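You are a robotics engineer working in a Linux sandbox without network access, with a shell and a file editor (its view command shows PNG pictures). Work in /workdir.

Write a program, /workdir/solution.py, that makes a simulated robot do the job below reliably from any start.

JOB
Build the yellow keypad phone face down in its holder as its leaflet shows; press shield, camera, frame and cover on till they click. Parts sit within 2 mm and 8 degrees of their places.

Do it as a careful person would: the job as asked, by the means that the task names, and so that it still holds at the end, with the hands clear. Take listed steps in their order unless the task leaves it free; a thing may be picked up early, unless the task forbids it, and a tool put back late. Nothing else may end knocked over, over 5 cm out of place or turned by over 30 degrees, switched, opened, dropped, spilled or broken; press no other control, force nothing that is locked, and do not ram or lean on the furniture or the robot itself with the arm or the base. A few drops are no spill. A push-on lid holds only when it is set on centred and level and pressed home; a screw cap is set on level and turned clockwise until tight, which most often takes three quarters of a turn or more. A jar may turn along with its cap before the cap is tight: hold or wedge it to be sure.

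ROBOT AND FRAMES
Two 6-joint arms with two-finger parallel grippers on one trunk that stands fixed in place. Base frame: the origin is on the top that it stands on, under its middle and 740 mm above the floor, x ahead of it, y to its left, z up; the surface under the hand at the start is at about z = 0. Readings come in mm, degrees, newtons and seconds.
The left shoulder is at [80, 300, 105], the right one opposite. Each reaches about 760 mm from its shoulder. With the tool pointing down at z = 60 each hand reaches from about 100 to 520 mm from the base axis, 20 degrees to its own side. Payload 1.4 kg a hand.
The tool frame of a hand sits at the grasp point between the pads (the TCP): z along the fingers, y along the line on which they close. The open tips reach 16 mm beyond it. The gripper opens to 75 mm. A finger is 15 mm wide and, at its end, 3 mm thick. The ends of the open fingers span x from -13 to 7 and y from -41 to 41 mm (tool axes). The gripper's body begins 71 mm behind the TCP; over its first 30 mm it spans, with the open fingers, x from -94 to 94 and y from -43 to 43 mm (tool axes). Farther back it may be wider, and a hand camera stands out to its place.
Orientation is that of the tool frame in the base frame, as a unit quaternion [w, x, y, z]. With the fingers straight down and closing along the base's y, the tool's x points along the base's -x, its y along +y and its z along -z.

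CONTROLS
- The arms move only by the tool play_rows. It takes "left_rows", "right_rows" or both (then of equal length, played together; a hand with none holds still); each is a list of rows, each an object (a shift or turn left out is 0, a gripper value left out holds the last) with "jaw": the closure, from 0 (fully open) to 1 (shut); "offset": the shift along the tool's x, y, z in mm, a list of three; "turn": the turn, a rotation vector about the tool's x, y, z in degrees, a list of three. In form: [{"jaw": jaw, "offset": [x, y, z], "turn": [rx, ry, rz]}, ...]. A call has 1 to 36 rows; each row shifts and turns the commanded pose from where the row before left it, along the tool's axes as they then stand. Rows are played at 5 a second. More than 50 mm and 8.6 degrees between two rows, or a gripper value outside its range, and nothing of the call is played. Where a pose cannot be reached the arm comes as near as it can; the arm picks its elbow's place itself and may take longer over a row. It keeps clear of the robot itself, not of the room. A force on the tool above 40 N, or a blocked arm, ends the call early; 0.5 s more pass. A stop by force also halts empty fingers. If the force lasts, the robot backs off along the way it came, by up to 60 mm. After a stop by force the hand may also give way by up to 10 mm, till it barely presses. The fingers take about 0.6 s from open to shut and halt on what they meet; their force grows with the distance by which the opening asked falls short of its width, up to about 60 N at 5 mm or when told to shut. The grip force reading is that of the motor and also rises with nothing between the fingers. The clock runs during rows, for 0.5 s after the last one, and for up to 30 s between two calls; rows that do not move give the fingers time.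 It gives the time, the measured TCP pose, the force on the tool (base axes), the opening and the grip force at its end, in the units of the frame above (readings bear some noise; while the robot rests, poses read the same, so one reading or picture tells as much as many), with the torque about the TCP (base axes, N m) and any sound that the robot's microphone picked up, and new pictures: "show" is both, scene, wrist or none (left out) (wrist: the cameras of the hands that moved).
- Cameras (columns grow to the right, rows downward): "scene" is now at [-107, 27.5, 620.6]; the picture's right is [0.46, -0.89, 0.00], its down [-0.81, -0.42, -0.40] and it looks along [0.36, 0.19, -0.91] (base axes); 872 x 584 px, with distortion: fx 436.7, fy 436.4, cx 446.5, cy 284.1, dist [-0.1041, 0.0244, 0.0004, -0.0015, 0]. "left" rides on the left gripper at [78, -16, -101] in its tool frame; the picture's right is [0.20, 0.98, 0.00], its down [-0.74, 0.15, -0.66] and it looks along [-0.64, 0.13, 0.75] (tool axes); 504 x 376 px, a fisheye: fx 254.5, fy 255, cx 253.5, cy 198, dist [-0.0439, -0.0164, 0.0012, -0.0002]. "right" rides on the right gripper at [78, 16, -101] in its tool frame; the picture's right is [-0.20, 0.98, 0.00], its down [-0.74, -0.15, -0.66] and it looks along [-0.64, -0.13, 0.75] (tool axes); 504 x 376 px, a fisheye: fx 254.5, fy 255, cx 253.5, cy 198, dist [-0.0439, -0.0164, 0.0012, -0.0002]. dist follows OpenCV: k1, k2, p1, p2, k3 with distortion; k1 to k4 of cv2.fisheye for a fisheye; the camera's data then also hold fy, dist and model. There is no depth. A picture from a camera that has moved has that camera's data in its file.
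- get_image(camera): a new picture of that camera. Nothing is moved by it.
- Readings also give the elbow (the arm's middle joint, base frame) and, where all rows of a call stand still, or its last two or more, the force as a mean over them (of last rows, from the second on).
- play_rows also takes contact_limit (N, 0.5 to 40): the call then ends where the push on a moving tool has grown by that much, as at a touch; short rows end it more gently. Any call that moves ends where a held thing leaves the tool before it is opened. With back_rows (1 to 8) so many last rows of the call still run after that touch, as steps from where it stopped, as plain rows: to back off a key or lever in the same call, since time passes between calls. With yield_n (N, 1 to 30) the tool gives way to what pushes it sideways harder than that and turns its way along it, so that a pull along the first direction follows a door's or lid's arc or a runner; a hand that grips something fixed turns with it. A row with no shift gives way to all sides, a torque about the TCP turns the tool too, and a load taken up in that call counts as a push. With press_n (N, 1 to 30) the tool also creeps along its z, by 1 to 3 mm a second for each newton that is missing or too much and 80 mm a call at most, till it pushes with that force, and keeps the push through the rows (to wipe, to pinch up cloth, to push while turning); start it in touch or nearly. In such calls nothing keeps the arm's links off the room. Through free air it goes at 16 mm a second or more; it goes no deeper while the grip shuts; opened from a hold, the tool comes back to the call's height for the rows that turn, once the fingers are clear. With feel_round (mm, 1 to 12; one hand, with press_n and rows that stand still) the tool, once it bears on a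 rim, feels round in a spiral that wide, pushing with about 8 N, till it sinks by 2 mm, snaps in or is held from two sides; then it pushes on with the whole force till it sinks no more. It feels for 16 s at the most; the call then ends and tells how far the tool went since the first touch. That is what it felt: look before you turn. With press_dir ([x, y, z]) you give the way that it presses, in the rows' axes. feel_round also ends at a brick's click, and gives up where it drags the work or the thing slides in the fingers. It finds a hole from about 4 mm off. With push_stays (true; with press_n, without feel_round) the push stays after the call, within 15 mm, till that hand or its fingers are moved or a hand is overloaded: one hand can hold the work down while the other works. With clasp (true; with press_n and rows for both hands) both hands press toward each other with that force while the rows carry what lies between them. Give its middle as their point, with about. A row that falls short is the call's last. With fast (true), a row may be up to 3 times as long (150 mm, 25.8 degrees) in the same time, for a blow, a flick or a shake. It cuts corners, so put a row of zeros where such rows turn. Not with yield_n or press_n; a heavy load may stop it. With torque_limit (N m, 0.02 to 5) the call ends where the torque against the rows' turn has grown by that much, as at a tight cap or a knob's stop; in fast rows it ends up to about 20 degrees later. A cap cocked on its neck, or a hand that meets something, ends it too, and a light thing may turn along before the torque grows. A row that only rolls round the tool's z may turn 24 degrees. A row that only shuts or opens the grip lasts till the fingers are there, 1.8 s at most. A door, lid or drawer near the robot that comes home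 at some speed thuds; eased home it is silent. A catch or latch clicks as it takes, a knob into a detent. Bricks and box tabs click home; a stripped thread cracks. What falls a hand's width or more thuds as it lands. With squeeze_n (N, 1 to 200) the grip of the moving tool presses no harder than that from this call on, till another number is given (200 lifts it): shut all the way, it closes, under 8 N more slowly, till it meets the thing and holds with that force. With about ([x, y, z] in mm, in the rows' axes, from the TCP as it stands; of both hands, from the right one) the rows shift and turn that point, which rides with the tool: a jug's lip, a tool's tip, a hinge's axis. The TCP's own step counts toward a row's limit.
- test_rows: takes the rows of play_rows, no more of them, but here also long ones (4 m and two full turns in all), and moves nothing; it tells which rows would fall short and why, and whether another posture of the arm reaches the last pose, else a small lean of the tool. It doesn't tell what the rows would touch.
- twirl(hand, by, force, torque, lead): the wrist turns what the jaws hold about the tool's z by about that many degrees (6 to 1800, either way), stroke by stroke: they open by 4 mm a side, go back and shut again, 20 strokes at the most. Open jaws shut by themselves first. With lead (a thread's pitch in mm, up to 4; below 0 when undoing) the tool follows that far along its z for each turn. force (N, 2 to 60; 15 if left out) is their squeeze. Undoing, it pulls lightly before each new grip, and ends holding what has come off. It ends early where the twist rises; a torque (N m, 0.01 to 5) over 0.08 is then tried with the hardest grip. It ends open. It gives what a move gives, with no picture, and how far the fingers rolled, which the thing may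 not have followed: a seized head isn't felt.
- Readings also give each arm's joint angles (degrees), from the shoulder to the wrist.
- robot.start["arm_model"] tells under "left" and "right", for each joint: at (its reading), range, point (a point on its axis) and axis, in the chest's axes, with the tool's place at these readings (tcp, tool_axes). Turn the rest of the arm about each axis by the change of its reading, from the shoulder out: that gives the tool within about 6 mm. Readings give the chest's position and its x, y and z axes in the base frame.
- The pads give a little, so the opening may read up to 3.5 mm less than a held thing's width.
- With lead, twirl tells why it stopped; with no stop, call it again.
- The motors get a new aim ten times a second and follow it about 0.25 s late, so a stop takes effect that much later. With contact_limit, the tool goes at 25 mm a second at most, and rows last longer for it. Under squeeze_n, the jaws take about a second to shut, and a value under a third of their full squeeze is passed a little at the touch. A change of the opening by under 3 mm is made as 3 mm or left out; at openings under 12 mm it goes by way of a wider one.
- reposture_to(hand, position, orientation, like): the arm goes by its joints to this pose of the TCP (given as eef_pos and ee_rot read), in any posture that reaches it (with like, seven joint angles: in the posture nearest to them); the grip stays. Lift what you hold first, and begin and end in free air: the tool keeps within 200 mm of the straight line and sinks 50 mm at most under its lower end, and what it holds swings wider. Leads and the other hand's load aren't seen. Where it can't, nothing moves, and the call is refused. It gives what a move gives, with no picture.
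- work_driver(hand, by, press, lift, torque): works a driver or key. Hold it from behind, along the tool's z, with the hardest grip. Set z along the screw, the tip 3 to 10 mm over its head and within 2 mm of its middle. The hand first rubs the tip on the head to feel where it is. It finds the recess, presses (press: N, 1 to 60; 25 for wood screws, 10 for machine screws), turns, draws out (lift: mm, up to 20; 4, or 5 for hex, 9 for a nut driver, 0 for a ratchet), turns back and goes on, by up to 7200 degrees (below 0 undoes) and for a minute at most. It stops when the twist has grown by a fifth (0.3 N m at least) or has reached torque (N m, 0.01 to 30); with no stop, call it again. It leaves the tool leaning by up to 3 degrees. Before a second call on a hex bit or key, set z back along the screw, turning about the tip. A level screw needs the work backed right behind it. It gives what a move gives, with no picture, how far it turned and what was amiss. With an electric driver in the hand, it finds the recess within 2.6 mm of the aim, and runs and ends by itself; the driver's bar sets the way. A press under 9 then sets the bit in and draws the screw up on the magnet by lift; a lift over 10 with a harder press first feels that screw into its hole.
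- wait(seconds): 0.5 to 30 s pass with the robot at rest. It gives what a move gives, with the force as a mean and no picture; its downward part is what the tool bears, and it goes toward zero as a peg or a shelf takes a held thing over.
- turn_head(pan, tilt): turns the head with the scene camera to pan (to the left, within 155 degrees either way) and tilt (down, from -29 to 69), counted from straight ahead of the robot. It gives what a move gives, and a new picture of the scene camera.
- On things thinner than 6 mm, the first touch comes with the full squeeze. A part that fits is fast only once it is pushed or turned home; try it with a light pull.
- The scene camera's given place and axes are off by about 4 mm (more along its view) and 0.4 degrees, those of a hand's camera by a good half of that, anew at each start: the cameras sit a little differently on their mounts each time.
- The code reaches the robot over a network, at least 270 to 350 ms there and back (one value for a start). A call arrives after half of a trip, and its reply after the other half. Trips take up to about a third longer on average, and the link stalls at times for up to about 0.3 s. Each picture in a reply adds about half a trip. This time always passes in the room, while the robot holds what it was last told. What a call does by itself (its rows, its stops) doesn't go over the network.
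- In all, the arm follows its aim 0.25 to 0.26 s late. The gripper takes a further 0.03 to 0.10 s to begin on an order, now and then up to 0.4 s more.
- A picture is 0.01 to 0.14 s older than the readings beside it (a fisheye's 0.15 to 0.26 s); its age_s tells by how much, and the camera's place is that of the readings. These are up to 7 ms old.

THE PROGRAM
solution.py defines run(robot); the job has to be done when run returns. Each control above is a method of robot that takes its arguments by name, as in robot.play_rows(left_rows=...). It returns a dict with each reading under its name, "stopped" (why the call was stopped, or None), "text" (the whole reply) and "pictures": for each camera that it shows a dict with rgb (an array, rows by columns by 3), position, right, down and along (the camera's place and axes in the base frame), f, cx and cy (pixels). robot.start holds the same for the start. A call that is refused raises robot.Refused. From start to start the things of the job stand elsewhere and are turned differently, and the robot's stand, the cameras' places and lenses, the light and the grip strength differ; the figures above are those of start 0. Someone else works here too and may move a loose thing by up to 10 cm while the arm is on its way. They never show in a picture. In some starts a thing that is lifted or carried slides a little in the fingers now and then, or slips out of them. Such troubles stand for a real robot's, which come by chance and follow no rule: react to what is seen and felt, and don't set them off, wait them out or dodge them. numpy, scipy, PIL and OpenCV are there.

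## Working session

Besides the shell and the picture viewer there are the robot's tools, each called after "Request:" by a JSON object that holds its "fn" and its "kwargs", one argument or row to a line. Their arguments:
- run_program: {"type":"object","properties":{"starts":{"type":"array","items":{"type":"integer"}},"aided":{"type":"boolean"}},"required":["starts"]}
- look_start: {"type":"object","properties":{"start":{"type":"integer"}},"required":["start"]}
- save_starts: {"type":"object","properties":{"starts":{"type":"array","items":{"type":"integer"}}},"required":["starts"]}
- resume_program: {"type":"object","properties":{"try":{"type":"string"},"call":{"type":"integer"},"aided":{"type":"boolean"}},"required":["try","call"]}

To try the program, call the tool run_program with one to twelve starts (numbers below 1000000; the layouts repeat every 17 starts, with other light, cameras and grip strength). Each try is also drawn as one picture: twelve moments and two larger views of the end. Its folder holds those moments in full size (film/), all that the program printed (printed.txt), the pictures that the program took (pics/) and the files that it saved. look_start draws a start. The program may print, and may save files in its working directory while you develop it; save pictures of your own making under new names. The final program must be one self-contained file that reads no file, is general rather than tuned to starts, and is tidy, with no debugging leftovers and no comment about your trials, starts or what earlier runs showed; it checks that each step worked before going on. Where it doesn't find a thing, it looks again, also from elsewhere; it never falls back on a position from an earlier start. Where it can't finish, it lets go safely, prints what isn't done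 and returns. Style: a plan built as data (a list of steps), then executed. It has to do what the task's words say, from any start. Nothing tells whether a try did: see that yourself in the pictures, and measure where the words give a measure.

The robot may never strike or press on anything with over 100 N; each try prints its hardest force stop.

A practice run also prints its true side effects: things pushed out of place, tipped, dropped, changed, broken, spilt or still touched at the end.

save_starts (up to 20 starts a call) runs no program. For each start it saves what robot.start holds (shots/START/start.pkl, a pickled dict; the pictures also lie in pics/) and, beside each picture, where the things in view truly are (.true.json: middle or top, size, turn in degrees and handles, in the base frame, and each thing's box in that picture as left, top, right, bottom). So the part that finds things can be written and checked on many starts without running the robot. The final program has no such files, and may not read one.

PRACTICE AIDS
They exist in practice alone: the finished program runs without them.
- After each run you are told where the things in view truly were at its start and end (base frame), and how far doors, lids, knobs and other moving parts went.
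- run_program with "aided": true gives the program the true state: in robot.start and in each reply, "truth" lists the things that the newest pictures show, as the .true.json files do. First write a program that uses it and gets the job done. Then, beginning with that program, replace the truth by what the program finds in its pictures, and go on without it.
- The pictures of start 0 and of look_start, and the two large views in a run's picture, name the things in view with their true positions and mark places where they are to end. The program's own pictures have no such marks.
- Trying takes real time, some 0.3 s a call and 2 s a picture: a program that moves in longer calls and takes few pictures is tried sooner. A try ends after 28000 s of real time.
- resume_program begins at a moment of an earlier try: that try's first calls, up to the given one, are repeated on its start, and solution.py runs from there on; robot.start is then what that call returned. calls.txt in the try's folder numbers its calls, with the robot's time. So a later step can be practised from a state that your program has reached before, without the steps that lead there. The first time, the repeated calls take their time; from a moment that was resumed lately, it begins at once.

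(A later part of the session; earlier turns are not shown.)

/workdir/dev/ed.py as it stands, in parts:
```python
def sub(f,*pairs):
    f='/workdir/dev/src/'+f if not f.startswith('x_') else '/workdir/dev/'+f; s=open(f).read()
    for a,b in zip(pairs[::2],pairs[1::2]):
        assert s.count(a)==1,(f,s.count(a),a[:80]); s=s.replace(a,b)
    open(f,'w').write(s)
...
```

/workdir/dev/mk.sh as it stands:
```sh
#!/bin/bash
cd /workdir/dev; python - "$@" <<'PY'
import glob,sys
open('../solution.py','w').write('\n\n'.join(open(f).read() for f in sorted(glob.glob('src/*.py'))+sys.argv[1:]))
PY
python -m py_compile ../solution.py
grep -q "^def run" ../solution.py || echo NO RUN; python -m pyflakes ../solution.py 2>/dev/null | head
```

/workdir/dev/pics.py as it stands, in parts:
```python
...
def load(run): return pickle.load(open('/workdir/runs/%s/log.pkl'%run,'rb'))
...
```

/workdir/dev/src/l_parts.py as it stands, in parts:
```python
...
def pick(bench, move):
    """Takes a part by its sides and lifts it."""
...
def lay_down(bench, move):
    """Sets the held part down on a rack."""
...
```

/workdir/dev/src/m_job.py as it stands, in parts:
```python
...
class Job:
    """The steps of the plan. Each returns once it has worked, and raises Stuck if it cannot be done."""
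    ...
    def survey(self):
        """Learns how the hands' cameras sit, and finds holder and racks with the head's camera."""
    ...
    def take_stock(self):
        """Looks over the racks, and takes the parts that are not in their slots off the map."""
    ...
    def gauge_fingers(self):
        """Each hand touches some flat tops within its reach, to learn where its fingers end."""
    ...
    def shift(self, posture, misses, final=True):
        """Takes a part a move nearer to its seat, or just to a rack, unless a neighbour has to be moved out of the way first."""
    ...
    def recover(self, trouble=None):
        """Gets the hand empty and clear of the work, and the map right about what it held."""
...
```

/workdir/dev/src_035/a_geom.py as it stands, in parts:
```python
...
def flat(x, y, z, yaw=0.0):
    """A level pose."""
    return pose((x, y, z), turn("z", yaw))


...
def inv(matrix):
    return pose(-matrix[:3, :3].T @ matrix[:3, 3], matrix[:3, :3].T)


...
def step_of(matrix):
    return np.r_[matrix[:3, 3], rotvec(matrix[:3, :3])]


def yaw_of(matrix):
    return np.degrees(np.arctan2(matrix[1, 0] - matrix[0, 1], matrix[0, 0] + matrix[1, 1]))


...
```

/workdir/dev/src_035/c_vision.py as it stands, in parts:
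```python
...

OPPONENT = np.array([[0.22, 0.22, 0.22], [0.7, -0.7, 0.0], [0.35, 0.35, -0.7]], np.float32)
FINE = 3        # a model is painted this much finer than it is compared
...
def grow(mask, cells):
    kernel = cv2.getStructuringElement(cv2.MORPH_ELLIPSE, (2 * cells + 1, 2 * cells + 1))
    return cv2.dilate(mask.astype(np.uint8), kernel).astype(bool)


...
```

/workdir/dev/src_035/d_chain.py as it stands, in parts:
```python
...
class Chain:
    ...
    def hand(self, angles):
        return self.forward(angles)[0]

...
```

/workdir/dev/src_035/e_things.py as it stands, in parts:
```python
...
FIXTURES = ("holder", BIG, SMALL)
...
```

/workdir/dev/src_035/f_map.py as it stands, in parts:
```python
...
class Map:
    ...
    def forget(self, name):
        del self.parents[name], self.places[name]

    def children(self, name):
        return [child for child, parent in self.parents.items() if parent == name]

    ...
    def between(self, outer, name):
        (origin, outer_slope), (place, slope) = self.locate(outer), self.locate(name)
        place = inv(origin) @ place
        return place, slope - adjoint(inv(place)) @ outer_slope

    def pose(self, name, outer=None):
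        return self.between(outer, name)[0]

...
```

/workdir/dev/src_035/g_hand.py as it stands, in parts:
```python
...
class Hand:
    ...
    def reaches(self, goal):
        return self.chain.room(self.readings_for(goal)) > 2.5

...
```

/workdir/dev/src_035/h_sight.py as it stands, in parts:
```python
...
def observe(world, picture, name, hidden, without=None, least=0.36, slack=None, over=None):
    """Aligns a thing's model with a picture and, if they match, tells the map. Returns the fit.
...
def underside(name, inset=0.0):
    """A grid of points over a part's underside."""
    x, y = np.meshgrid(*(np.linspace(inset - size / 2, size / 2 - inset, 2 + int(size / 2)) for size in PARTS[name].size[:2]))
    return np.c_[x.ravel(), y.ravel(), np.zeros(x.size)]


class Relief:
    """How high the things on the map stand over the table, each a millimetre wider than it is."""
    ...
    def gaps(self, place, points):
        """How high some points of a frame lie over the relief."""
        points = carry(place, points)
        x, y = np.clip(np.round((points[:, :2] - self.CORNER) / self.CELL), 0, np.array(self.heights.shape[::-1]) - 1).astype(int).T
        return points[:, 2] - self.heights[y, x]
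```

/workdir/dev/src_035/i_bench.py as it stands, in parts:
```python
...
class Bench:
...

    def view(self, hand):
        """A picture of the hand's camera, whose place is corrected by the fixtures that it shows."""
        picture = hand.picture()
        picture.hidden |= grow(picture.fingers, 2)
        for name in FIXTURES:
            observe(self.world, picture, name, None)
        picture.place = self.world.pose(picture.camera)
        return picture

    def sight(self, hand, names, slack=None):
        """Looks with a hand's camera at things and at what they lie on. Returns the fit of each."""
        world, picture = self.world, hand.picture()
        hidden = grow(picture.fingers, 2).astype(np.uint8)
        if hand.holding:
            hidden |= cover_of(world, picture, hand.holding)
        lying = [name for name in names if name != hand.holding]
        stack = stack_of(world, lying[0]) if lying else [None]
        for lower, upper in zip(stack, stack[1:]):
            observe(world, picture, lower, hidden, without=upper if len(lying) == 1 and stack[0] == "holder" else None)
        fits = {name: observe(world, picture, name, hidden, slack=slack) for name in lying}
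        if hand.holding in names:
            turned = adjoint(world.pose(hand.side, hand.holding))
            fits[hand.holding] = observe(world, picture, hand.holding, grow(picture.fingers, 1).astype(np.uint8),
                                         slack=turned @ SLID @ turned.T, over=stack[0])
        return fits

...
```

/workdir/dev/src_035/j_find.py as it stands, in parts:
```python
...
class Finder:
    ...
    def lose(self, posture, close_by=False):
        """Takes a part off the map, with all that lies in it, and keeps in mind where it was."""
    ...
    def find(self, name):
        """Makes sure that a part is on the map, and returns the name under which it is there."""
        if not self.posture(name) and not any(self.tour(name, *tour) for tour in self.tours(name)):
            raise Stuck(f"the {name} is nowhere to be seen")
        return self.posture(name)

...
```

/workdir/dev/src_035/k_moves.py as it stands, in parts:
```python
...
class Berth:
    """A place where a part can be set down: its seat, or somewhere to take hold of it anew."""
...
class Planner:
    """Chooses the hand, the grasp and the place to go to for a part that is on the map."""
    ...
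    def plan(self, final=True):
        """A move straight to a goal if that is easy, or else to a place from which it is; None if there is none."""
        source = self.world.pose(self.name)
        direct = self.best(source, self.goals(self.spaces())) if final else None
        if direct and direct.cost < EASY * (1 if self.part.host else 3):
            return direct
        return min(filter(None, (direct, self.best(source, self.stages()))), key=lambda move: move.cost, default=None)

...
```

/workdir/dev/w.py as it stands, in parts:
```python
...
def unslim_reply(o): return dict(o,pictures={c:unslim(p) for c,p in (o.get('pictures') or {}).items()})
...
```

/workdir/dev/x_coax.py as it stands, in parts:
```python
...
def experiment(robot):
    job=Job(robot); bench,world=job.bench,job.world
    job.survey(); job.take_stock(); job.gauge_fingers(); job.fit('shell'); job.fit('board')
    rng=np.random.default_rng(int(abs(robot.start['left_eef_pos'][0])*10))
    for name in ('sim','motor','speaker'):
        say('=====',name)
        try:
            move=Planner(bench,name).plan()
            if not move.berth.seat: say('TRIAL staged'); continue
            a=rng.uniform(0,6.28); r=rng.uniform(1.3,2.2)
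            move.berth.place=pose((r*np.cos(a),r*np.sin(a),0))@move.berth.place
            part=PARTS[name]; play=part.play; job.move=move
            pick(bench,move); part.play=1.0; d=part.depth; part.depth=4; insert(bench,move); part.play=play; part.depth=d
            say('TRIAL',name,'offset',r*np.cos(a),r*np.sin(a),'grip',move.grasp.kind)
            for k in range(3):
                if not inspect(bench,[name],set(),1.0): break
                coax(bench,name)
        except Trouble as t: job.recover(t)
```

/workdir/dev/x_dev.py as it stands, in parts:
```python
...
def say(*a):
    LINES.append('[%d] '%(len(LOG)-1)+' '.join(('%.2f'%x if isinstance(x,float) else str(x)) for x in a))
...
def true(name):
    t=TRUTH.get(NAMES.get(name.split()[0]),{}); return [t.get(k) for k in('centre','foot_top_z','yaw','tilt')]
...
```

```bash
cd /workdir/dev; cat rp.py | head -40; cat pics.py | head -30; for f in ../runs/03[46]*/lines.txt ../runs/02[6-9]*/lines.txt; do awk -v f=$(basename ${f%/*}) '/===== take_stock/{p=1} /===== gauge/{p=0} p&&/see (holder|housing|small)/{gsub(/ rack/,""); s=s sprintf(" %s%s m%s l%.2f s%.1f |",$1,substr($3,1,3),$5,$7,$11)} END{print f, substr(s,1,260)}' $f; done
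```

```text
# replay of the run-008 survey pictures into a map
import os; os.environ['OMP_NUM_THREADS']=os.environ['OPENBLAS_NUM_THREADS']='1'
from w import *
cv2.setNumThreads(1)
def say(*a): pass
import w; w.say=say
def build(s):
    L,st,T=pickle.load(open(f'/workdir/runs/008_start{s}/log.pkl','rb')); B=Bench(Fake(unslim_reply(st))); W=B.world
    for h in B.hands: observe_fingers(W,h)
    sc=[Picture(unslim(l['o']['pictures']['scene']),'scene') for l in L if l['tag']=='scene']; p=sc[0]
    W.put('scene',None,p.read,doubt_of(4,4,5,.4,.4,.4))
    for name in('holder','housing rack','small rack'): W.put(name,None,flat(340,0,0,-90),doubt_of(10,10,.2,.05,.05,4))
    for n,part in PARTS.items():
        if n not in('display','shield','lamp'): W.put(n,part.rack,flat(*part.slot,RACK_TOP),doubt_of(.4,.4,.1,.2,.2,.7))
    for name in('holder','housing rack','small rack'):
        r=search(p,Shape(assemble(W,name)),W.pose(name,'scene'),420,np.arange(-24,25,4) if name!='holder' else [-4,0,4],3.0,count=2)
        t=W.pose('scene')@r[0][1]; W.put(name,None,flat(*t[:2,3],0,yaw_of(t)),doubt_of(10,10,.2,.05,.05,3)); observe(W,p,name,p.hidden,least=0.35)
    out=[]
    for l in L:
        if 'pictures' not in l['o'] or not l['o']['pictures']: continue
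        if l['tag']=='scene':
            p=Picture(unslim(l['o']['pictures']['scene']),'scene'); W.put('scene',None,p.read,doubt_of(4,4,5,.4,.4,.4)); hid=p.hidden; p.fingers=0*hid
        else:
            h=B.hands[l['side']=='right']; h.note(unslim_reply(l['o'])); p=h.picture(); hid=grow(p.fingers,2).astype(np.uint8)
        if l['tag'] not in('scene','survey','display module','shield can','torch lamp'): continue
        for r in('holder','housing rack','small rack'): observe(W,p,r,hid)
        tr={t['name']:t for t in l['o'].get('truth') or []}
        import copy
        out.append(dict(tag=l['tag'],pic=l['o']['pictures'][l['side']],camera=p.camera,fingers=np.packbits(p.fingers),hidden=np.packbits(p.hidden),cam=W.pose(p.camera),snap=(dict(W.parents),dict(W.places)),truth=tr,hand=None if l['tag']=='scene' else h.place))
    pickle.dump(out,open(f'db/survey{s}.pkl','wb'))
if __name__=='__main__':
    for s in S8: t=time.time(); build(s); print(s,time.time()-t,flush=True)
import sys
from w import *
def load(run): return pickle.load(open('/workdir/runs/%s/log.pkl'%run,'rb'))
def sheet(run,calls,cols=3,crop=(110,60,400,330),scale=1.5):
    LOG,_=load(run); ims=[]
    for i in calls:
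        for c,p in LOG[i][2]['pictures'].items():
            im=unslim(p)['rgb']
            if c!='scene' and crop: im=im[crop[1]:crop[3],crop[0]:crop[2]]
            im=cv2.resize(im,None,fx=scale,fy=scale,interpolation=cv2.INTER_CUBIC); cv2.putText(im,'%d %s'%(i,c),(5,18),0,0.6,(255,0,0),2); ims.append(im)
    save(tile(ims,cols))
def obs(run,name):
    LOG,OBS=load(run); out=[]
    for o in OBS:
        if o['name']==name and o['camera']!='scene' and o['camera'].split()[0] in LOG[o['i']][2]['pictures']:
            p=Picture(unslim(LOG[o['i']][2]['pictures'][o['camera'].split()[0]]),o['camera'])
            o['p']=p; o['hid']=np.unpackbits(o['hidden'])[:p.hidden.size].reshape(p.hidden.shape); o['run']=run; out.append(o)
    return out
034_start30  [8]hol m0.76 l0.61 s2.1 | [8]hou m0.83 l0.82 s1.8 | [8]sma m0.78 l0.48 s1.2 | [9]hou m0.82 l0.80 s2.5 | [10]hol m0.78 l0.63 s1.7 | [10]hou m0.63 l0.00 s0.0 | [10]sma m0.64 l0.83 s2.1 | [11]hol m0.87 l0.61 s0.7 | [11]hou m0.47 l0.00 s0.0 | [11]sma m0.63 l0.84 
034_start32  [8]hol m0.84 l0.70 s2.9 | [8]hou m0.77 l0.77 s2.7 | [8]sma m0.71 l0.36 s1.4 | [9]hol m0.68 l0.73 s1.5 | [9]hou m0.74 l0.74 s1.3 | [11]hol m0.79 l0.71 s1.4 | [11]hou m0.85 l0.36 s1.4 | [11]sma m0.69 l0.86 s4.5 | [12]hol m0.84 l0.60 s2.1 | [12]sma m0.64 l0.85 s
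034_start33  [8]hol m0.83 l0.74 s1.7 | [8]hou m0.84 l0.84 s2.0 | [8]sma m0.66 l0.66 s1.7 | [9]hou m0.80 l0.80 s1.4 | [11]hol m0.69 l0.63 s1.7 | [11]hou m0.70 l0.68 s2.1 | [11]sma m0.68 l0.88 s3.5 | [12]hol m0.81 l0.71 s2.1 | [12]hou m0.74 l0.77 s1.8 | [12]sma m0.62 l0.80 
034_start35  [8]hol m0.77 l0.55 s2.1 | [8]hou m0.84 l0.83 s1.1 | [8]sma m0.75 l0.48 s1.5 | [9]hou m0.81 l0.80 s2.5 | [11]hol m0.68 l0.57 s0.4 | [11]hou m0.89 l0.16 s0.8 | [11]sma m0.64 l0.82 s4.0 | [12]hol m0.70 l0.69 s3.5 | [12]hou m0.72 l0.77 s1.2 | [12]sma m0.59 l0.80 
034_start36  [8]hol m0.78 l0.64 s2.5 | [8]hou m0.84 l0.84 s1.2 | [8]sma m0.67 l0.53 s1.9 | [9]hou m0.81 l0.80 s2.3 | [10]hol m0.78 l0.62 s3.0 | [10]hou m0.88 l0.00 s0.4 | [10]sma m0.68 l0.86 s1.6 | [11]hol m0.85 l0.50 s2.9 | [11]sma m0.56 l0.73 s1.6 |
034_start41  [8]hol m0.79 l0.73 s1.8 | [8]hou m0.83 l0.82 s2.0 | [8]sma m0.68 l0.65 s0.6 | [9]hol m0.76 l0.26 s3.0 | [9]hou m0.78 l0.74 s1.4 | [11]hol m0.74 l0.68 s1.4 | [11]hou m0.73 l0.78 s1.1 | [11]sma m0.68 l0.87 s2.8 | [12]hol m0.82 l0.71 s2.3 | [12]hou m0.84 l0.20 s
034_start42  [8]hol m0.81 l0.69 s2.2 | [8]hou m0.82 l0.77 s2.7 | [8]sma m0.56 l0.08 s2.3 | [9]hol m0.76 l0.24 s2.4 | [9]hou m0.80 l0.77 s1.6 | [11]hol m0.76 l0.66 s3.5 | [11]hou m0.86 l0.26 s1.2 | [11]sma m0.69 l0.82 s3.5 | [12]hol m0.75 l0.57 s2.7 | [12]sma m0.61 l0.68 s
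034_start46  [8]hol m0.78 l0.63 s2.0 | [8]hou m0.79 l0.77 s3.0 | [8]sma m0.63 l0.08 s1.3 | [9]hol m0.65 l0.39 s2.7 | [9]hou m0.76 l0.74 s1.8 | [11]hol m0.78 l0.53 s2.8 | [11]hou m0.85 l0.33 s1.7 | [11]sma m0.70 l0.86 s4.1 | [12]hol m0.85 l0.63 s1.5 | [12]sma m0.65 l0.84 s
036_start47  [8]hol m0.77 l0.58 s2.2 | [8]hou m0.84 l0.83 s1.5 | [8]sma m0.75 l0.55 s1.7 | [9]hou m0.83 l0.82 s2.5 | [10]hol m0.75 l0.61 s2.5 | [10]sma m0.64 l0.83 s2.7 | [11]hol m0.83 l0.55 s1.4 | [11]sma m0.62 l0.84 s1.3 |
036_start48  [8]hol m0.79 l0.68 s1.5 | [8]hou m0.76 l0.76 s3.5 | [8]sma m0.56 l0.07 s1.8 | [9]hol m0.68 l0.61 s1.1 | [9]hou m0.71 l0.70 s1.4 | [11]hol m0.78 l0.69 s1.1 | [11]hou m0.85 l0.22 s1.1 | [11]sma m0.68 l0.86 s2.6 | [12]hol m0.84 l0.63 s2.0 | [12]sma m0.64 l0.84 s
036_start49  [8]hol m0.82 l0.63 s3.1 | [8]hou m0.80 l0.79 s3.3 | [8]sma m0.68 l0.30 s1.7 | [9]hol m0.61 l0.63 s1.3 | [9]hou m0.76 l0.76 s1.6 | [11]hol m0.76 l0.65 s1.4 | [11]hou m0.84 l0.33 s1.7 | [11]sma m0.69 l0.88 s4.4 | [12]hol m0.83 l0.59 s2.3 | [12]sma m0.64 l0.86 s
036_start50  [8]hol m0.84 l0.72 s2.2 | [8]hou m0.79 l0.83 s1.3 | [8]sma m0.67 l0.75 s1.8 | [9]hou m0.79 l0.80 s2.0 | [11]hol m0.73 l0.70 s1.3 | [11]hou m0.67 l0.78 s1.5 | [11]sma m0.67 l0.85 s3.5 | [12]hol m0.79 l0.72 s2.3 | [12]hou m0.76 l0.81 s2.0 | [12]sma m0.63 l0.82 
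036_start51  [8]hol m0.77 l0.58 s2.9 | [8]hou m0.82 l0.81 s1.6 | [8]sma m0.79 l0.36 s1.5 | [9]hou m0.79 l0.78 s3.3 | [10]hol m0.77 l0.57 s3.3 | [10]sma m0.63 l0.84 s1.1 | [11]hol m0.84 l0.41 s3.2 | [11]sma m0.54 l0.78 s2.1 |
036_start52  [8]hol m0.80 l0.63 s2.5 | [8]hou m0.84 l0.82 s1.5 | [8]sma m0.73 l0.51 s1.5 | [9]hou m0.81 l0.80 s1.9 | [11]hol m0.73 l0.54 s0.6 | [11]hou m0.86 l0.20 s1.0 | [11]sma m0.63 l0.81 s3.3 | [12]hol m0.70 l0.68 s2.9 | [12]hou m0.73 l0.77 s1.4 | [12]sma m0.58 l0.75 
036_start54  [8]hol m0.81 l0.76 s1.1 | [8]hou m0.84 l0.85 s2.1 | [8]sma m0.63 l0.84 s3.1 | [9]hol m0.77 l0.60 s1.4 | [9]hou m0.81 l0.79 s2.5 | [11]hol m0.77 l0.63 s0.8 | [11]hou m0.78 l0.78 s2.4 | [11]sma m0.70 l0.87 s3.4 | [12]hol m0.81 l0.56 s1.4 | [12]hou m0.85 l0.22 s
036_start55  [8]hol m0.79 l0.64 s1.8 | [8]hou m0.84 l0.83 s2.6 | [8]sma m0.71 l0.62 s1.9 | [9]hou m0.80 l0.80 s2.3 | [11]hol m0.74 l0.64 s1.3 | [11]hou m0.79 l0.17 s1.1 | [11]sma m0.67 l0.78 s4.8 | [12]hol m0.80 l0.65 s3.1 | [12]hou m0.74 l0.77 s1.2 | [12]sma m0.64 l0.83 
036_start56  [8]hol m0.74 l0.61 s1.1 | [8]hou m0.77 l0.77 s3.0 | [8]sma m0.58 l0.48 s1.5 | [9]hol m0.76 l0.65 s1.5 | [9]hou m0.74 l0.72 s1.1 | [9]sma m0.66 l0.74 s1.0 | [11]hol m0.73 l0.63 s1.6 | [11]hou m0.74 l0.67 s1.8 | [11]sma m0.68 l0.79 s4.0 | [12]hol m0.85 l0.70 s2
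036_start57  [8]hol m0.61 l0.54 s5.6 | [8]hou m0.75 l0.78 s19.3 | [8]sma m-0.01 l-0.04 s0.8 | [9]hol m0.17 l-0.08 s0.9 | [9]hou m0.36 l0.23 s8.0 | [11]hol m0.77 l0.65 s4.7 | [11]hou m0.69 l0.74 s4.6 | [11]sma m0.68 l0.86 s4.3 | [12]hol m0.74 l0.57 s5.7 | [12]hou m0.80 l0.
036_start59  [8]hol m0.77 l0.70 s1.7 | [8]hou m0.80 l0.79 s2.6 | [8]sma m0.54 l0.09 s1.7 | [9]hol m0.69 l0.15 s3.6 | [9]hou m0.80 l0.78 s4.1 | [11]hol m0.74 l0.65 s3.2 | [11]hou m0.85 l0.30 s1.2 | [11]sma m0.67 l0.84 s3.4 | [12]hol m0.78 l0.67 s2.7 | [12]sma m0.60 l0.71 s
036_start60  [8]hol m0.88 l0.79 s2.6 | [8]hou m0.82 l0.82 s1.2 | [8]sma m0.82 l0.36 s0.3 | [9]hou m0.80 l0.81 s3.0 | [11]hol m0.74 l0.67 s1.7 | [11]hou m0.79 l0.28 s1.4 | [11]sma m0.66 l0.84 s3.7 | [12]hol m0.79 l0.70 s3.1 | [12]hou m0.69 l0.78 s0.6 | [12]sma m0.63 l0.83 
026_start0  [8]hol m0.78 l0.62 s2.4 | [8]hou m0.80 l0.81 s1.0 | [8]sma m0.68 l0.56 s2.1 | [9]hou m0.76 l0.76 s2.8 | [10]hol m0.73 l0.58 s2.8 | [10]sma m0.61 l0.82 s1.3 | [11]hol m0.80 l0.39 s2.9 | [11]sma m0.52 l0.77 s2.3 |
026_start1  [8]hol m0.79 l0.60 s2.4 | [8]hou m0.84 l0.82 s2.4 | [8]sma m0.77 l0.47 s1.8 | [9]hou m0.80 l0.80 s1.9 | [11]hol m0.64 l0.50 s1.1 | [11]hou m0.87 l0.16 s1.2 | [11]sma m0.62 l0.79 s4.8 | [12]hol m0.73 l0.69 s4.0 | [12]hou m0.71 l0.75 s1.3 | [12]sma m0.58 l0.76 
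026_start14  [8]hol m0.77 l0.65 s1.8 | [8]hou m0.79 l0.77 s4.6 | [8]sma m0.65 l0.05 s0.8 | [9]hol m0.67 l0.61 s1.7 | [9]hou m0.75 l0.73 s2.2 | [11]hol m0.81 l0.67 s1.4 | [11]hou m0.86 l0.22 s1.3 | [11]sma m0.71 l0.88 s3.4 | [12]hol m0.83 l0.61 s2.2 | [12]sma m0.65 l0.85 s
026_start8  [8]hol m0.80 l0.65 s1.6 | [8]hou m0.78 l0.80 s2.9 | [8]sma m0.61 l0.07 s1.4 | [9]hol m0.76 l0.30 s2.5 | [9]hou m0.78 l0.77 s2.0 | [11]hol m0.80 l0.72 s3.4 | [11]hou m0.84 l0.31 s1.6 | [11]sma m0.68 l0.85 s4.2 | [12]hol m0.79 l0.62 s2.9 | [12]sma m0.60 l0.65 s
027_start13 
027_start3 
027_start5 
027_start7 
028_start0  [8]hol m0.77 l0.63 s2.5 | [8]hou m0.80 l0.81 s0.6 | [8]sma m0.67 l0.59 s2.0 | [9]hou m0.76 l0.76 s2.8 | [10]hol m0.73 l0.58 s2.5 | [10]sma m0.61 l0.82 s1.0 | [11]hol m0.80 l0.41 s2.8 | [11]sma m0.52 l0.77 s2.5 |
028_start14  [8]hol m0.76 l0.62 s1.7 | [8]hou m0.79 l0.78 s5.2 | [8]sma m0.67 l0.06 s1.2 | [9]hol m0.68 l0.61 s1.8 | [9]hou m0.75 l0.73 s2.1 | [11]hol m0.79 l0.66 s1.6 | [11]hou m0.86 l0.21 s1.5 | [11]sma m0.71 l0.87 s3.4 | [12]hol m0.82 l0.58 s2.5 | [12]sma m0.65 l0.85 s
028_start2  [8]hol m0.72 l0.52 s1.7 | [8]hou m0.83 l0.84 s2.4 | [8]sma m0.73 l0.46 s1.6 | [9]hou m0.81 l0.80 s2.9 | [10]hol m0.75 l0.60 s3.1 | [10]hou m0.91 l0.01 s0.5 | [10]sma m0.67 l0.82 s1.4 | [11]hol m0.82 l0.51 s2.1 | [11]sma m0.55 l0.69 s1.7 |
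028_start4  [8]hol m0.82 l0.76 s2.1 | [8]hou m0.82 l0.84 s0.9 | [8]sma m0.69 l0.65 s1.5 | [9]hou m0.77 l0.78 s1.9 | [11]hol m0.69 l0.62 s1.2 | [11]hou m0.85 l0.11 s0.5 | [11]sma m0.63 l0.79 s4.3 | [12]hol m0.76 l0.72 s2.7 | [12]hou m0.72 l0.77 s1.6 | [12]sma m0.60 l0.83 
029_start20  [8]hol m0.82 l0.78 s1.4 | [8]hou m0.83 l0.85 s1.2 | [8]sma m0.64 l0.67 s3.9 | [9]hol m0.82 l0.67 s0.9 | [9]hou m0.78 l0.79 s2.7 | [11]hol m0.78 l0.68 s1.2 | [11]hou m0.77 l0.78 s1.7 | [11]sma m0.67 l0.86 s3.7 | [12]hol m0.84 l0.61 s2.1 | [12]hou m0.87 l0.20 s
029_start22  [8]hol m0.73 l0.63 s1.0 | [8]hou m0.78 l0.80 s2.9 | [8]sma m0.59 l0.56 s2.5 | [9]hol m0.75 l0.68 s2.0 | [9]hou m0.75 l0.76 s1.8 | [11]hol m0.76 l0.71 s1.6 | [11]hou m0.76 l0.72 s2.0 | [11]sma m0.67 l0.84 s3.2 | [12]hol m0.86 l0.76 s2.8 | [12]sma m0.63 l0.86 s
029_start23  [8]hol m0.84 l0.77 s2.9 | [8]hou m0.82 l0.84 s2.5 | [8]sma m0.63 l0.52 s3.2 | [9]hol m0.70 l0.47 s2.0 | [9]hou m0.78 l0.77 s1.9 | [11]hol m0.79 l0.69 s1.9 | [11]hou m0.72 l0.73 s2.5 | [11]sma m0.70 l0.84 s3.3 | [12]hol m0.79 l0.66 s3.1 | [12]hou m0.81 l0.59 s
029_start24  [8]hol m0.81 l0.80 s1.9 | [8]hou m0.81 l0.81 s1.6 | [8]sma m0.69 l0.66 s1.0 | [9]hol m0.83 l0.29 s2.0 | [9]hou m0.78 l0.72 s0.9 | [11]hol m0.75 l0.70 s1.1 | [11]hou m0.71 l0.80 s1.4 | [11]sma m0.67 l0.86 s2.9 | [12]hol m0.76 l0.75 s2.0 | [12]hou m0.84 l0.14 s
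029_start26  [8]hol m0.89 l0.77 s2.9 | [8]hou m0.85 l0.83 s1.3 | [8]sma m0.83 l0.34 s0.5 | [9]hou m0.80 l0.79 s2.3 | [11]hol m0.72 l0.68 s2.1 | [11]hou m0.86 l0.22 s0.9 | [11]sma m0.67 l0.84 s3.0 | [12]hol m0.80 l0.73 s3.0 | [12]hou m0.70 l0.75 s0.8 | [12]sma m0.63 l0.84 
029_start27  [8]hol m0.75 l0.58 s2.1 | [8]hou m0.82 l0.82 s2.3 | [8]sma m0.84 l0.35 s1.2 | [9]hou m0.82 l0.83 s1.7 | [10]hol m0.72 l0.51 s1.9 | [10]sma m0.59 l0.83 s1.4 | [11]hol m0.82 l0.40 s1.2 | [11]sma m0.53 l0.78 s1.3 |
029_start28  [8]hol m0.85 l0.70 s1.1 | [8]hou m0.83 l0.82 s1.3 | [8]sma m0.63 l0.73 s1.7 | [9]hou m0.80 l0.76 s1.1 | [11]hol m0.72 l0.69 s2.2 | [11]hou m0.69 l0.76 s2.0 | [11]sma m0.70 l0.88 s2.6 | [12]hol m0.85 l0.74 s1.6 | [12]hou m0.77 l0.79 s1.7 | [12]sma m0.63 l0.84 
029_start29  [8]hol m0.71 l0.53 s1.2 | [8]hou m0.79 l0.77 s4.9 | [8]sma m0.69 l0.39 s1.6 | [9]hol m0.61 l0.54 s3.1 | [9]hou m0.77 l0.75 s2.1 | [11]hol m0.80 l0.62 s2.7 | [11]hou m0.85 l0.34 s2.1 | [11]sma m0.70 l0.87 s4.8 | [12]hol m0.85 l0.58 s1.4 | [12]sma m0.65 l0.86 s
```

```bash
cd /workdir/dev; cat > e_tmp.py <<'EOF'
from ed import *
sub('f_map.py','''    def children(self, name):''','''    def snapshot(self):
        return copy.deepcopy((self.state, self.cov, self.places))

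    def restore(self, snapshot):
        self.state, self.cov, self.places = copy.deepcopy(snapshot)

    def children(self, name):''')
between('i_bench.py','    def view(self, hand):','    def sight(','''    def view(self, hand):
        """A picture of the hand's camera, whose place is corrected by the fixtures that it shows.

        A false match of the first fixture spoils the others, so where they disagree each is tried as the first.
        """
        world, picture = self.world, hand.picture()
        picture.hidden |= grow(picture.fingers, 2)
        before, outcomes = world.snapshot(), []
        for first in range(len(FIXTURES)):
            world.restore(before)
            fits = [observe(world, picture, name, None) for name in FIXTURES[first:] + FIXTURES[:first]]
            outcomes.append((sum(found.likeness * found.taken for found in fits), world.snapshot()))
            if all(found.surprise < 4.5 and (found.taken or found.seen < 0.3) for found in fits):
                break
        world.restore(max(outcomes, key=lambda outcome: outcome[0])[1])
        picture.place = world.pose(picture.camera)
        return picture

''')
EOF
python e_tmp.py; cat w.py | head -30; cat > re0.py <<'EOF'
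import os; os.environ['OMP_NUM_THREADS']=os.environ['OPENBLAS_NUM_THREADS']='1'
import sys, w
from w import *
from pics import load
class Replay:
    class Refused(Exception): pass
    def __init__(s,LOG): s.L=LOG; s.i=0; s.start=unslim_reply(LOG[0][2])
    def __getattr__(s,n):
        def f(**k):
            s.i+=1; assert s.L[s.i][0]==n,(s.i,n,s.L[s.i][0]); return unslim_reply(s.L[s.i][2])
        return f
_o=w.observe
def ob(world,picture,name,*a,**k):
    f=_o(world,picture,name,*a,**k)
    if name in FIXTURES and f.seen>0: print('  ',R.i,name,'m %.2f l %.2f v %.2f s %.1f'%(f.match,f.likeness,f.seen,f.surprise))
    return f
w.observe=ob; w.say=lambda *a: print(*a) if a[0]=='stock' else None
for run in sys.argv[1:]:
    R=Replay(load(run)[0]); J=Job(R); J.survey(); J.take_stock()
    for n in FIXTURES: print(n,step_of(J.world.pose(n)))
    for h in J.bench.hands: print(J.world.state[h.slot][:6])
EOF
python re0.py 036_start57 036_start55 2>&1 | sed 's/np.float32//g' | cut -c1-200
```

```text
# loads the final-style sources for offline work
import glob, pickle, time, json, os
for f in sorted(glob.glob('/workdir/dev/src/*.py')): exec(compile(open(f).read(),f,'exec'))
from cam import tile, save
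np.set_printoptions(linewidth=200,suppress=True,precision=2)
def unslim(p): return dict(p,rgb=cv2.imdecode(np.frombuffer(p['rgb'],np.uint8),1)) if isinstance(p['rgb'],bytes) else p
def unslim_reply(o): return dict(o,pictures={c:unslim(p) for c,p in (o.get('pictures') or {}).items()})
def tpose(t): return flat(*t['centre'][:2],t['foot_top_z'][0],t['yaw'])
S8=[0,1,2,3,4,5,6,8,10,12,13,14]
NAMES={'shell':'front shell','keypad':'rubber keypad','display':'display module','earpiece':'blue earpiece','board':'circuit board','lamp':'torch lamp','motor':'vibration motor','speaker':'ringer speaker','sim':'sim card','battery':'green battery','shield':'shield can','camera':'square camera','frame':'inner frame','cover':'battery cover'}
def show(p,shape,T,cell=0.5,window=None,hidden=None):
    lo,hi=window or (shape.low-8,shape.high+8)
    sh=Sheet(np.array(lo),np.array(hi),shape.level,cell); im,val=sh.sample(p,T,hidden); c,cv=sh.paint(shape,inv(T)[:3,3])
    return np.hstack([(im*(0.4+0.8*val[...,None]))[::-1],dress(c,cv,im,val,0.45/cell)[::-1]*1.2])
class Fake:
    def __init__(s,start): s.start=start
   7 holder m 0.82 l 0.70 v 1.00 s 1.4
   7 housing rack m 0.80 l 0.85 v 1.00 s 1.3
   7 small rack m 0.68 l 0.82 v 1.00 s 0.4
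   8 holder m 0.61 l 0.54 v 0.82 s 5.6
   8 housing rack m 0.75 l 0.78 v 0.85 s 19.3
   8 small rack m -0.01 l -0.04 v 0.67 s 0.8
   8 housing rack m 0.85 l 0.84 v 0.85 s 2.9
   8 small rack m 0.63 l 0.67 v 0.81 s 0.7
   8 holder m 0.82 l 0.70 v 0.95 s 1.3
   9 holder m 0.66 l 0.39 v 0.41 s 1.7
   9 housing rack m 0.81 l 0.79 v 0.98 s 2.5
stock {'shell': (0.78), 'board': (0.69), 'frame': (0.77), 'cover': (0.8)}
   11 holder m 0.73 l 0.64 v 0.69 s 1.5
   11 housing rack m 0.75 l 0.77 v 0.80 s 2.9
   11 small rack m 0.68 l 0.86 v 0.95 s 2.5
   12 holder m 0.72 l 0.58 v 0.53 s 2.6
   12 housing rack m 0.82 l 0.56 v 0.42 s 2.0
   12 small rack m 0.64 l 0.80 v 0.61 s 0.9
stock {'earpiece': (0.86), 'keypad': (0.96), 'display': (0.08), 'camera': (0.87), 'shield': (0.06), 'motor': (0.85), 'lamp': 0.0, 'sim': (0.89), 'speaker': (0.94), 'battery': (0.84)}
holder [ 345.   -128.93   -0.17   -0.01    0.01  -90.05]
housing rack [419.25  91.67   0.11  -0.     0.01 -91.51]
small rack [ 372.45 -265.79    0.04   -0.02   -0.03  -90.77]
[-0.28  0.6  -0.19 -3.24 -1.49  3.81]
[ 0.59  0.58 -0.17  0.67  1.71 -0.62]
   7 holder m 0.79 l 0.69 v 1.00 s 0.5
   7 housing rack m 0.82 l 0.85 v 1.00 s 1.9
   7 small rack m 0.68 l 0.69 v 1.00 s 1.0
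   8 holder m 0.79 l 0.64 v 1.00 s 1.8
   8 housing rack m 0.84 l 0.83 v 0.94 s 2.6
   8 small rack m 0.71 l 0.62 v 0.49 s 1.9
   9 housing rack m 0.80 l 0.80 v 0.88 s 2.3
stock {'shell': (0.8), 'board': (0.68), 'frame': (0.75), 'cover': (0.79)}
   11 holder m 0.74 l 0.64 v 0.59 s 1.3
   11 housing rack m 0.79 l 0.17 v 0.12 s 1.1
   11 small rack m 0.67 l 0.78 v 0.82 s 4.8
   11 housing rack m 0.86 l 0.18 v 0.13 s 1.2
   11 small rack m 0.67 l 0.80 v 0.81 s 2.1
   11 holder m 0.80 l 0.66 v 0.60 s 2.2
   12 holder m 0.80 l 0.66 v 0.69 s 3.2
   12 housing rack m 0.74 l 0.77 v 0.98 s 1.1
   12 small rack m 0.64 l 0.83 v 0.59 s 1.4
stock {'earpiece': (0.87), 'keypad': (0.94), 'display': (0.11), 'camera': (0.83), 'shield': (0.11), 'motor': (0.84), 'lamp': (0.05), 'sim': (0.88), 'speaker': (0.91), 'battery': (0.83)}
holder [344.38 -30.31  -0.19  -0.02   0.04 -90.33]
housing rack [373.26 220.28   0.05   0.04   0.02 -92.39]
small rack [ 291.55 -163.19    0.09   -0.02   -0.06  -87.76]
[-0.25  0.8   0.04  0.74 -0.98  2.54]
[ 0.29  0.56  0.08  1.89 -0.72  1.1 ]
```

```bash
cd /workdir/dev; cat > x_flat.py <<'EOF'
CAP=200
def experiment(robot):
    job=Job(robot); bench,world=job.bench,job.world
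    job.survey(); job.take_stock(); job.gauge_fingers()
    rng=np.random.default_rng(int(abs(robot.start['left_eef_pos'][0])*10))
    hy=world.pose('holder')[1,3]
    for name in ('board','board','sim'):
        say('=====',name)
        try:
            if name not in world.places: continue
            move=Planner(bench,name).plan(False); job.move=move
            relief=Relief(world,name); spots=[]
            for x in range(170,480,10):
                for y in range(-330,330,10):
                    P=flat(x,y,0.3,yaw_of(world.pose(name))+rng.uniform(-20,20))
                    if abs(y-hy)<260 and relief.gaps(P,underside(name,-16)).min()>-1 and move.hand.reaches(P@move.grasp.hold): spots.append((np.linalg.norm(P[:2,3]-world.pose(name)[:2,3])+rng.uniform(0,80),P))
            P=min(spots,key=lambda s:s[0])[1]
            job.origin=Berth('holder',world.pose(name,'holder'))
            pick(bench,move); move.berth=Berth('holder',inv(world.pose('holder'))@P); lay_down(bench,move)
            job.finder.lose(name,close_by=True)
        except Trouble as t: job.recover(t); continue
        misses=Counter()
        for k in range(3):
            try:
                job.shift(job.finder.find(name),misses,False); say('TRIAL ok',name,k,true(name)); break
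            except Trouble as t: job.recover(t); say('TRIAL miss',name,k,job.move.hand.width,true(name))
        else:
            if name=='board' and name in world.places: world.forget(name)
EOF
./mk.sh x_dev.py x_flat.py
```

```text
(no output)
```

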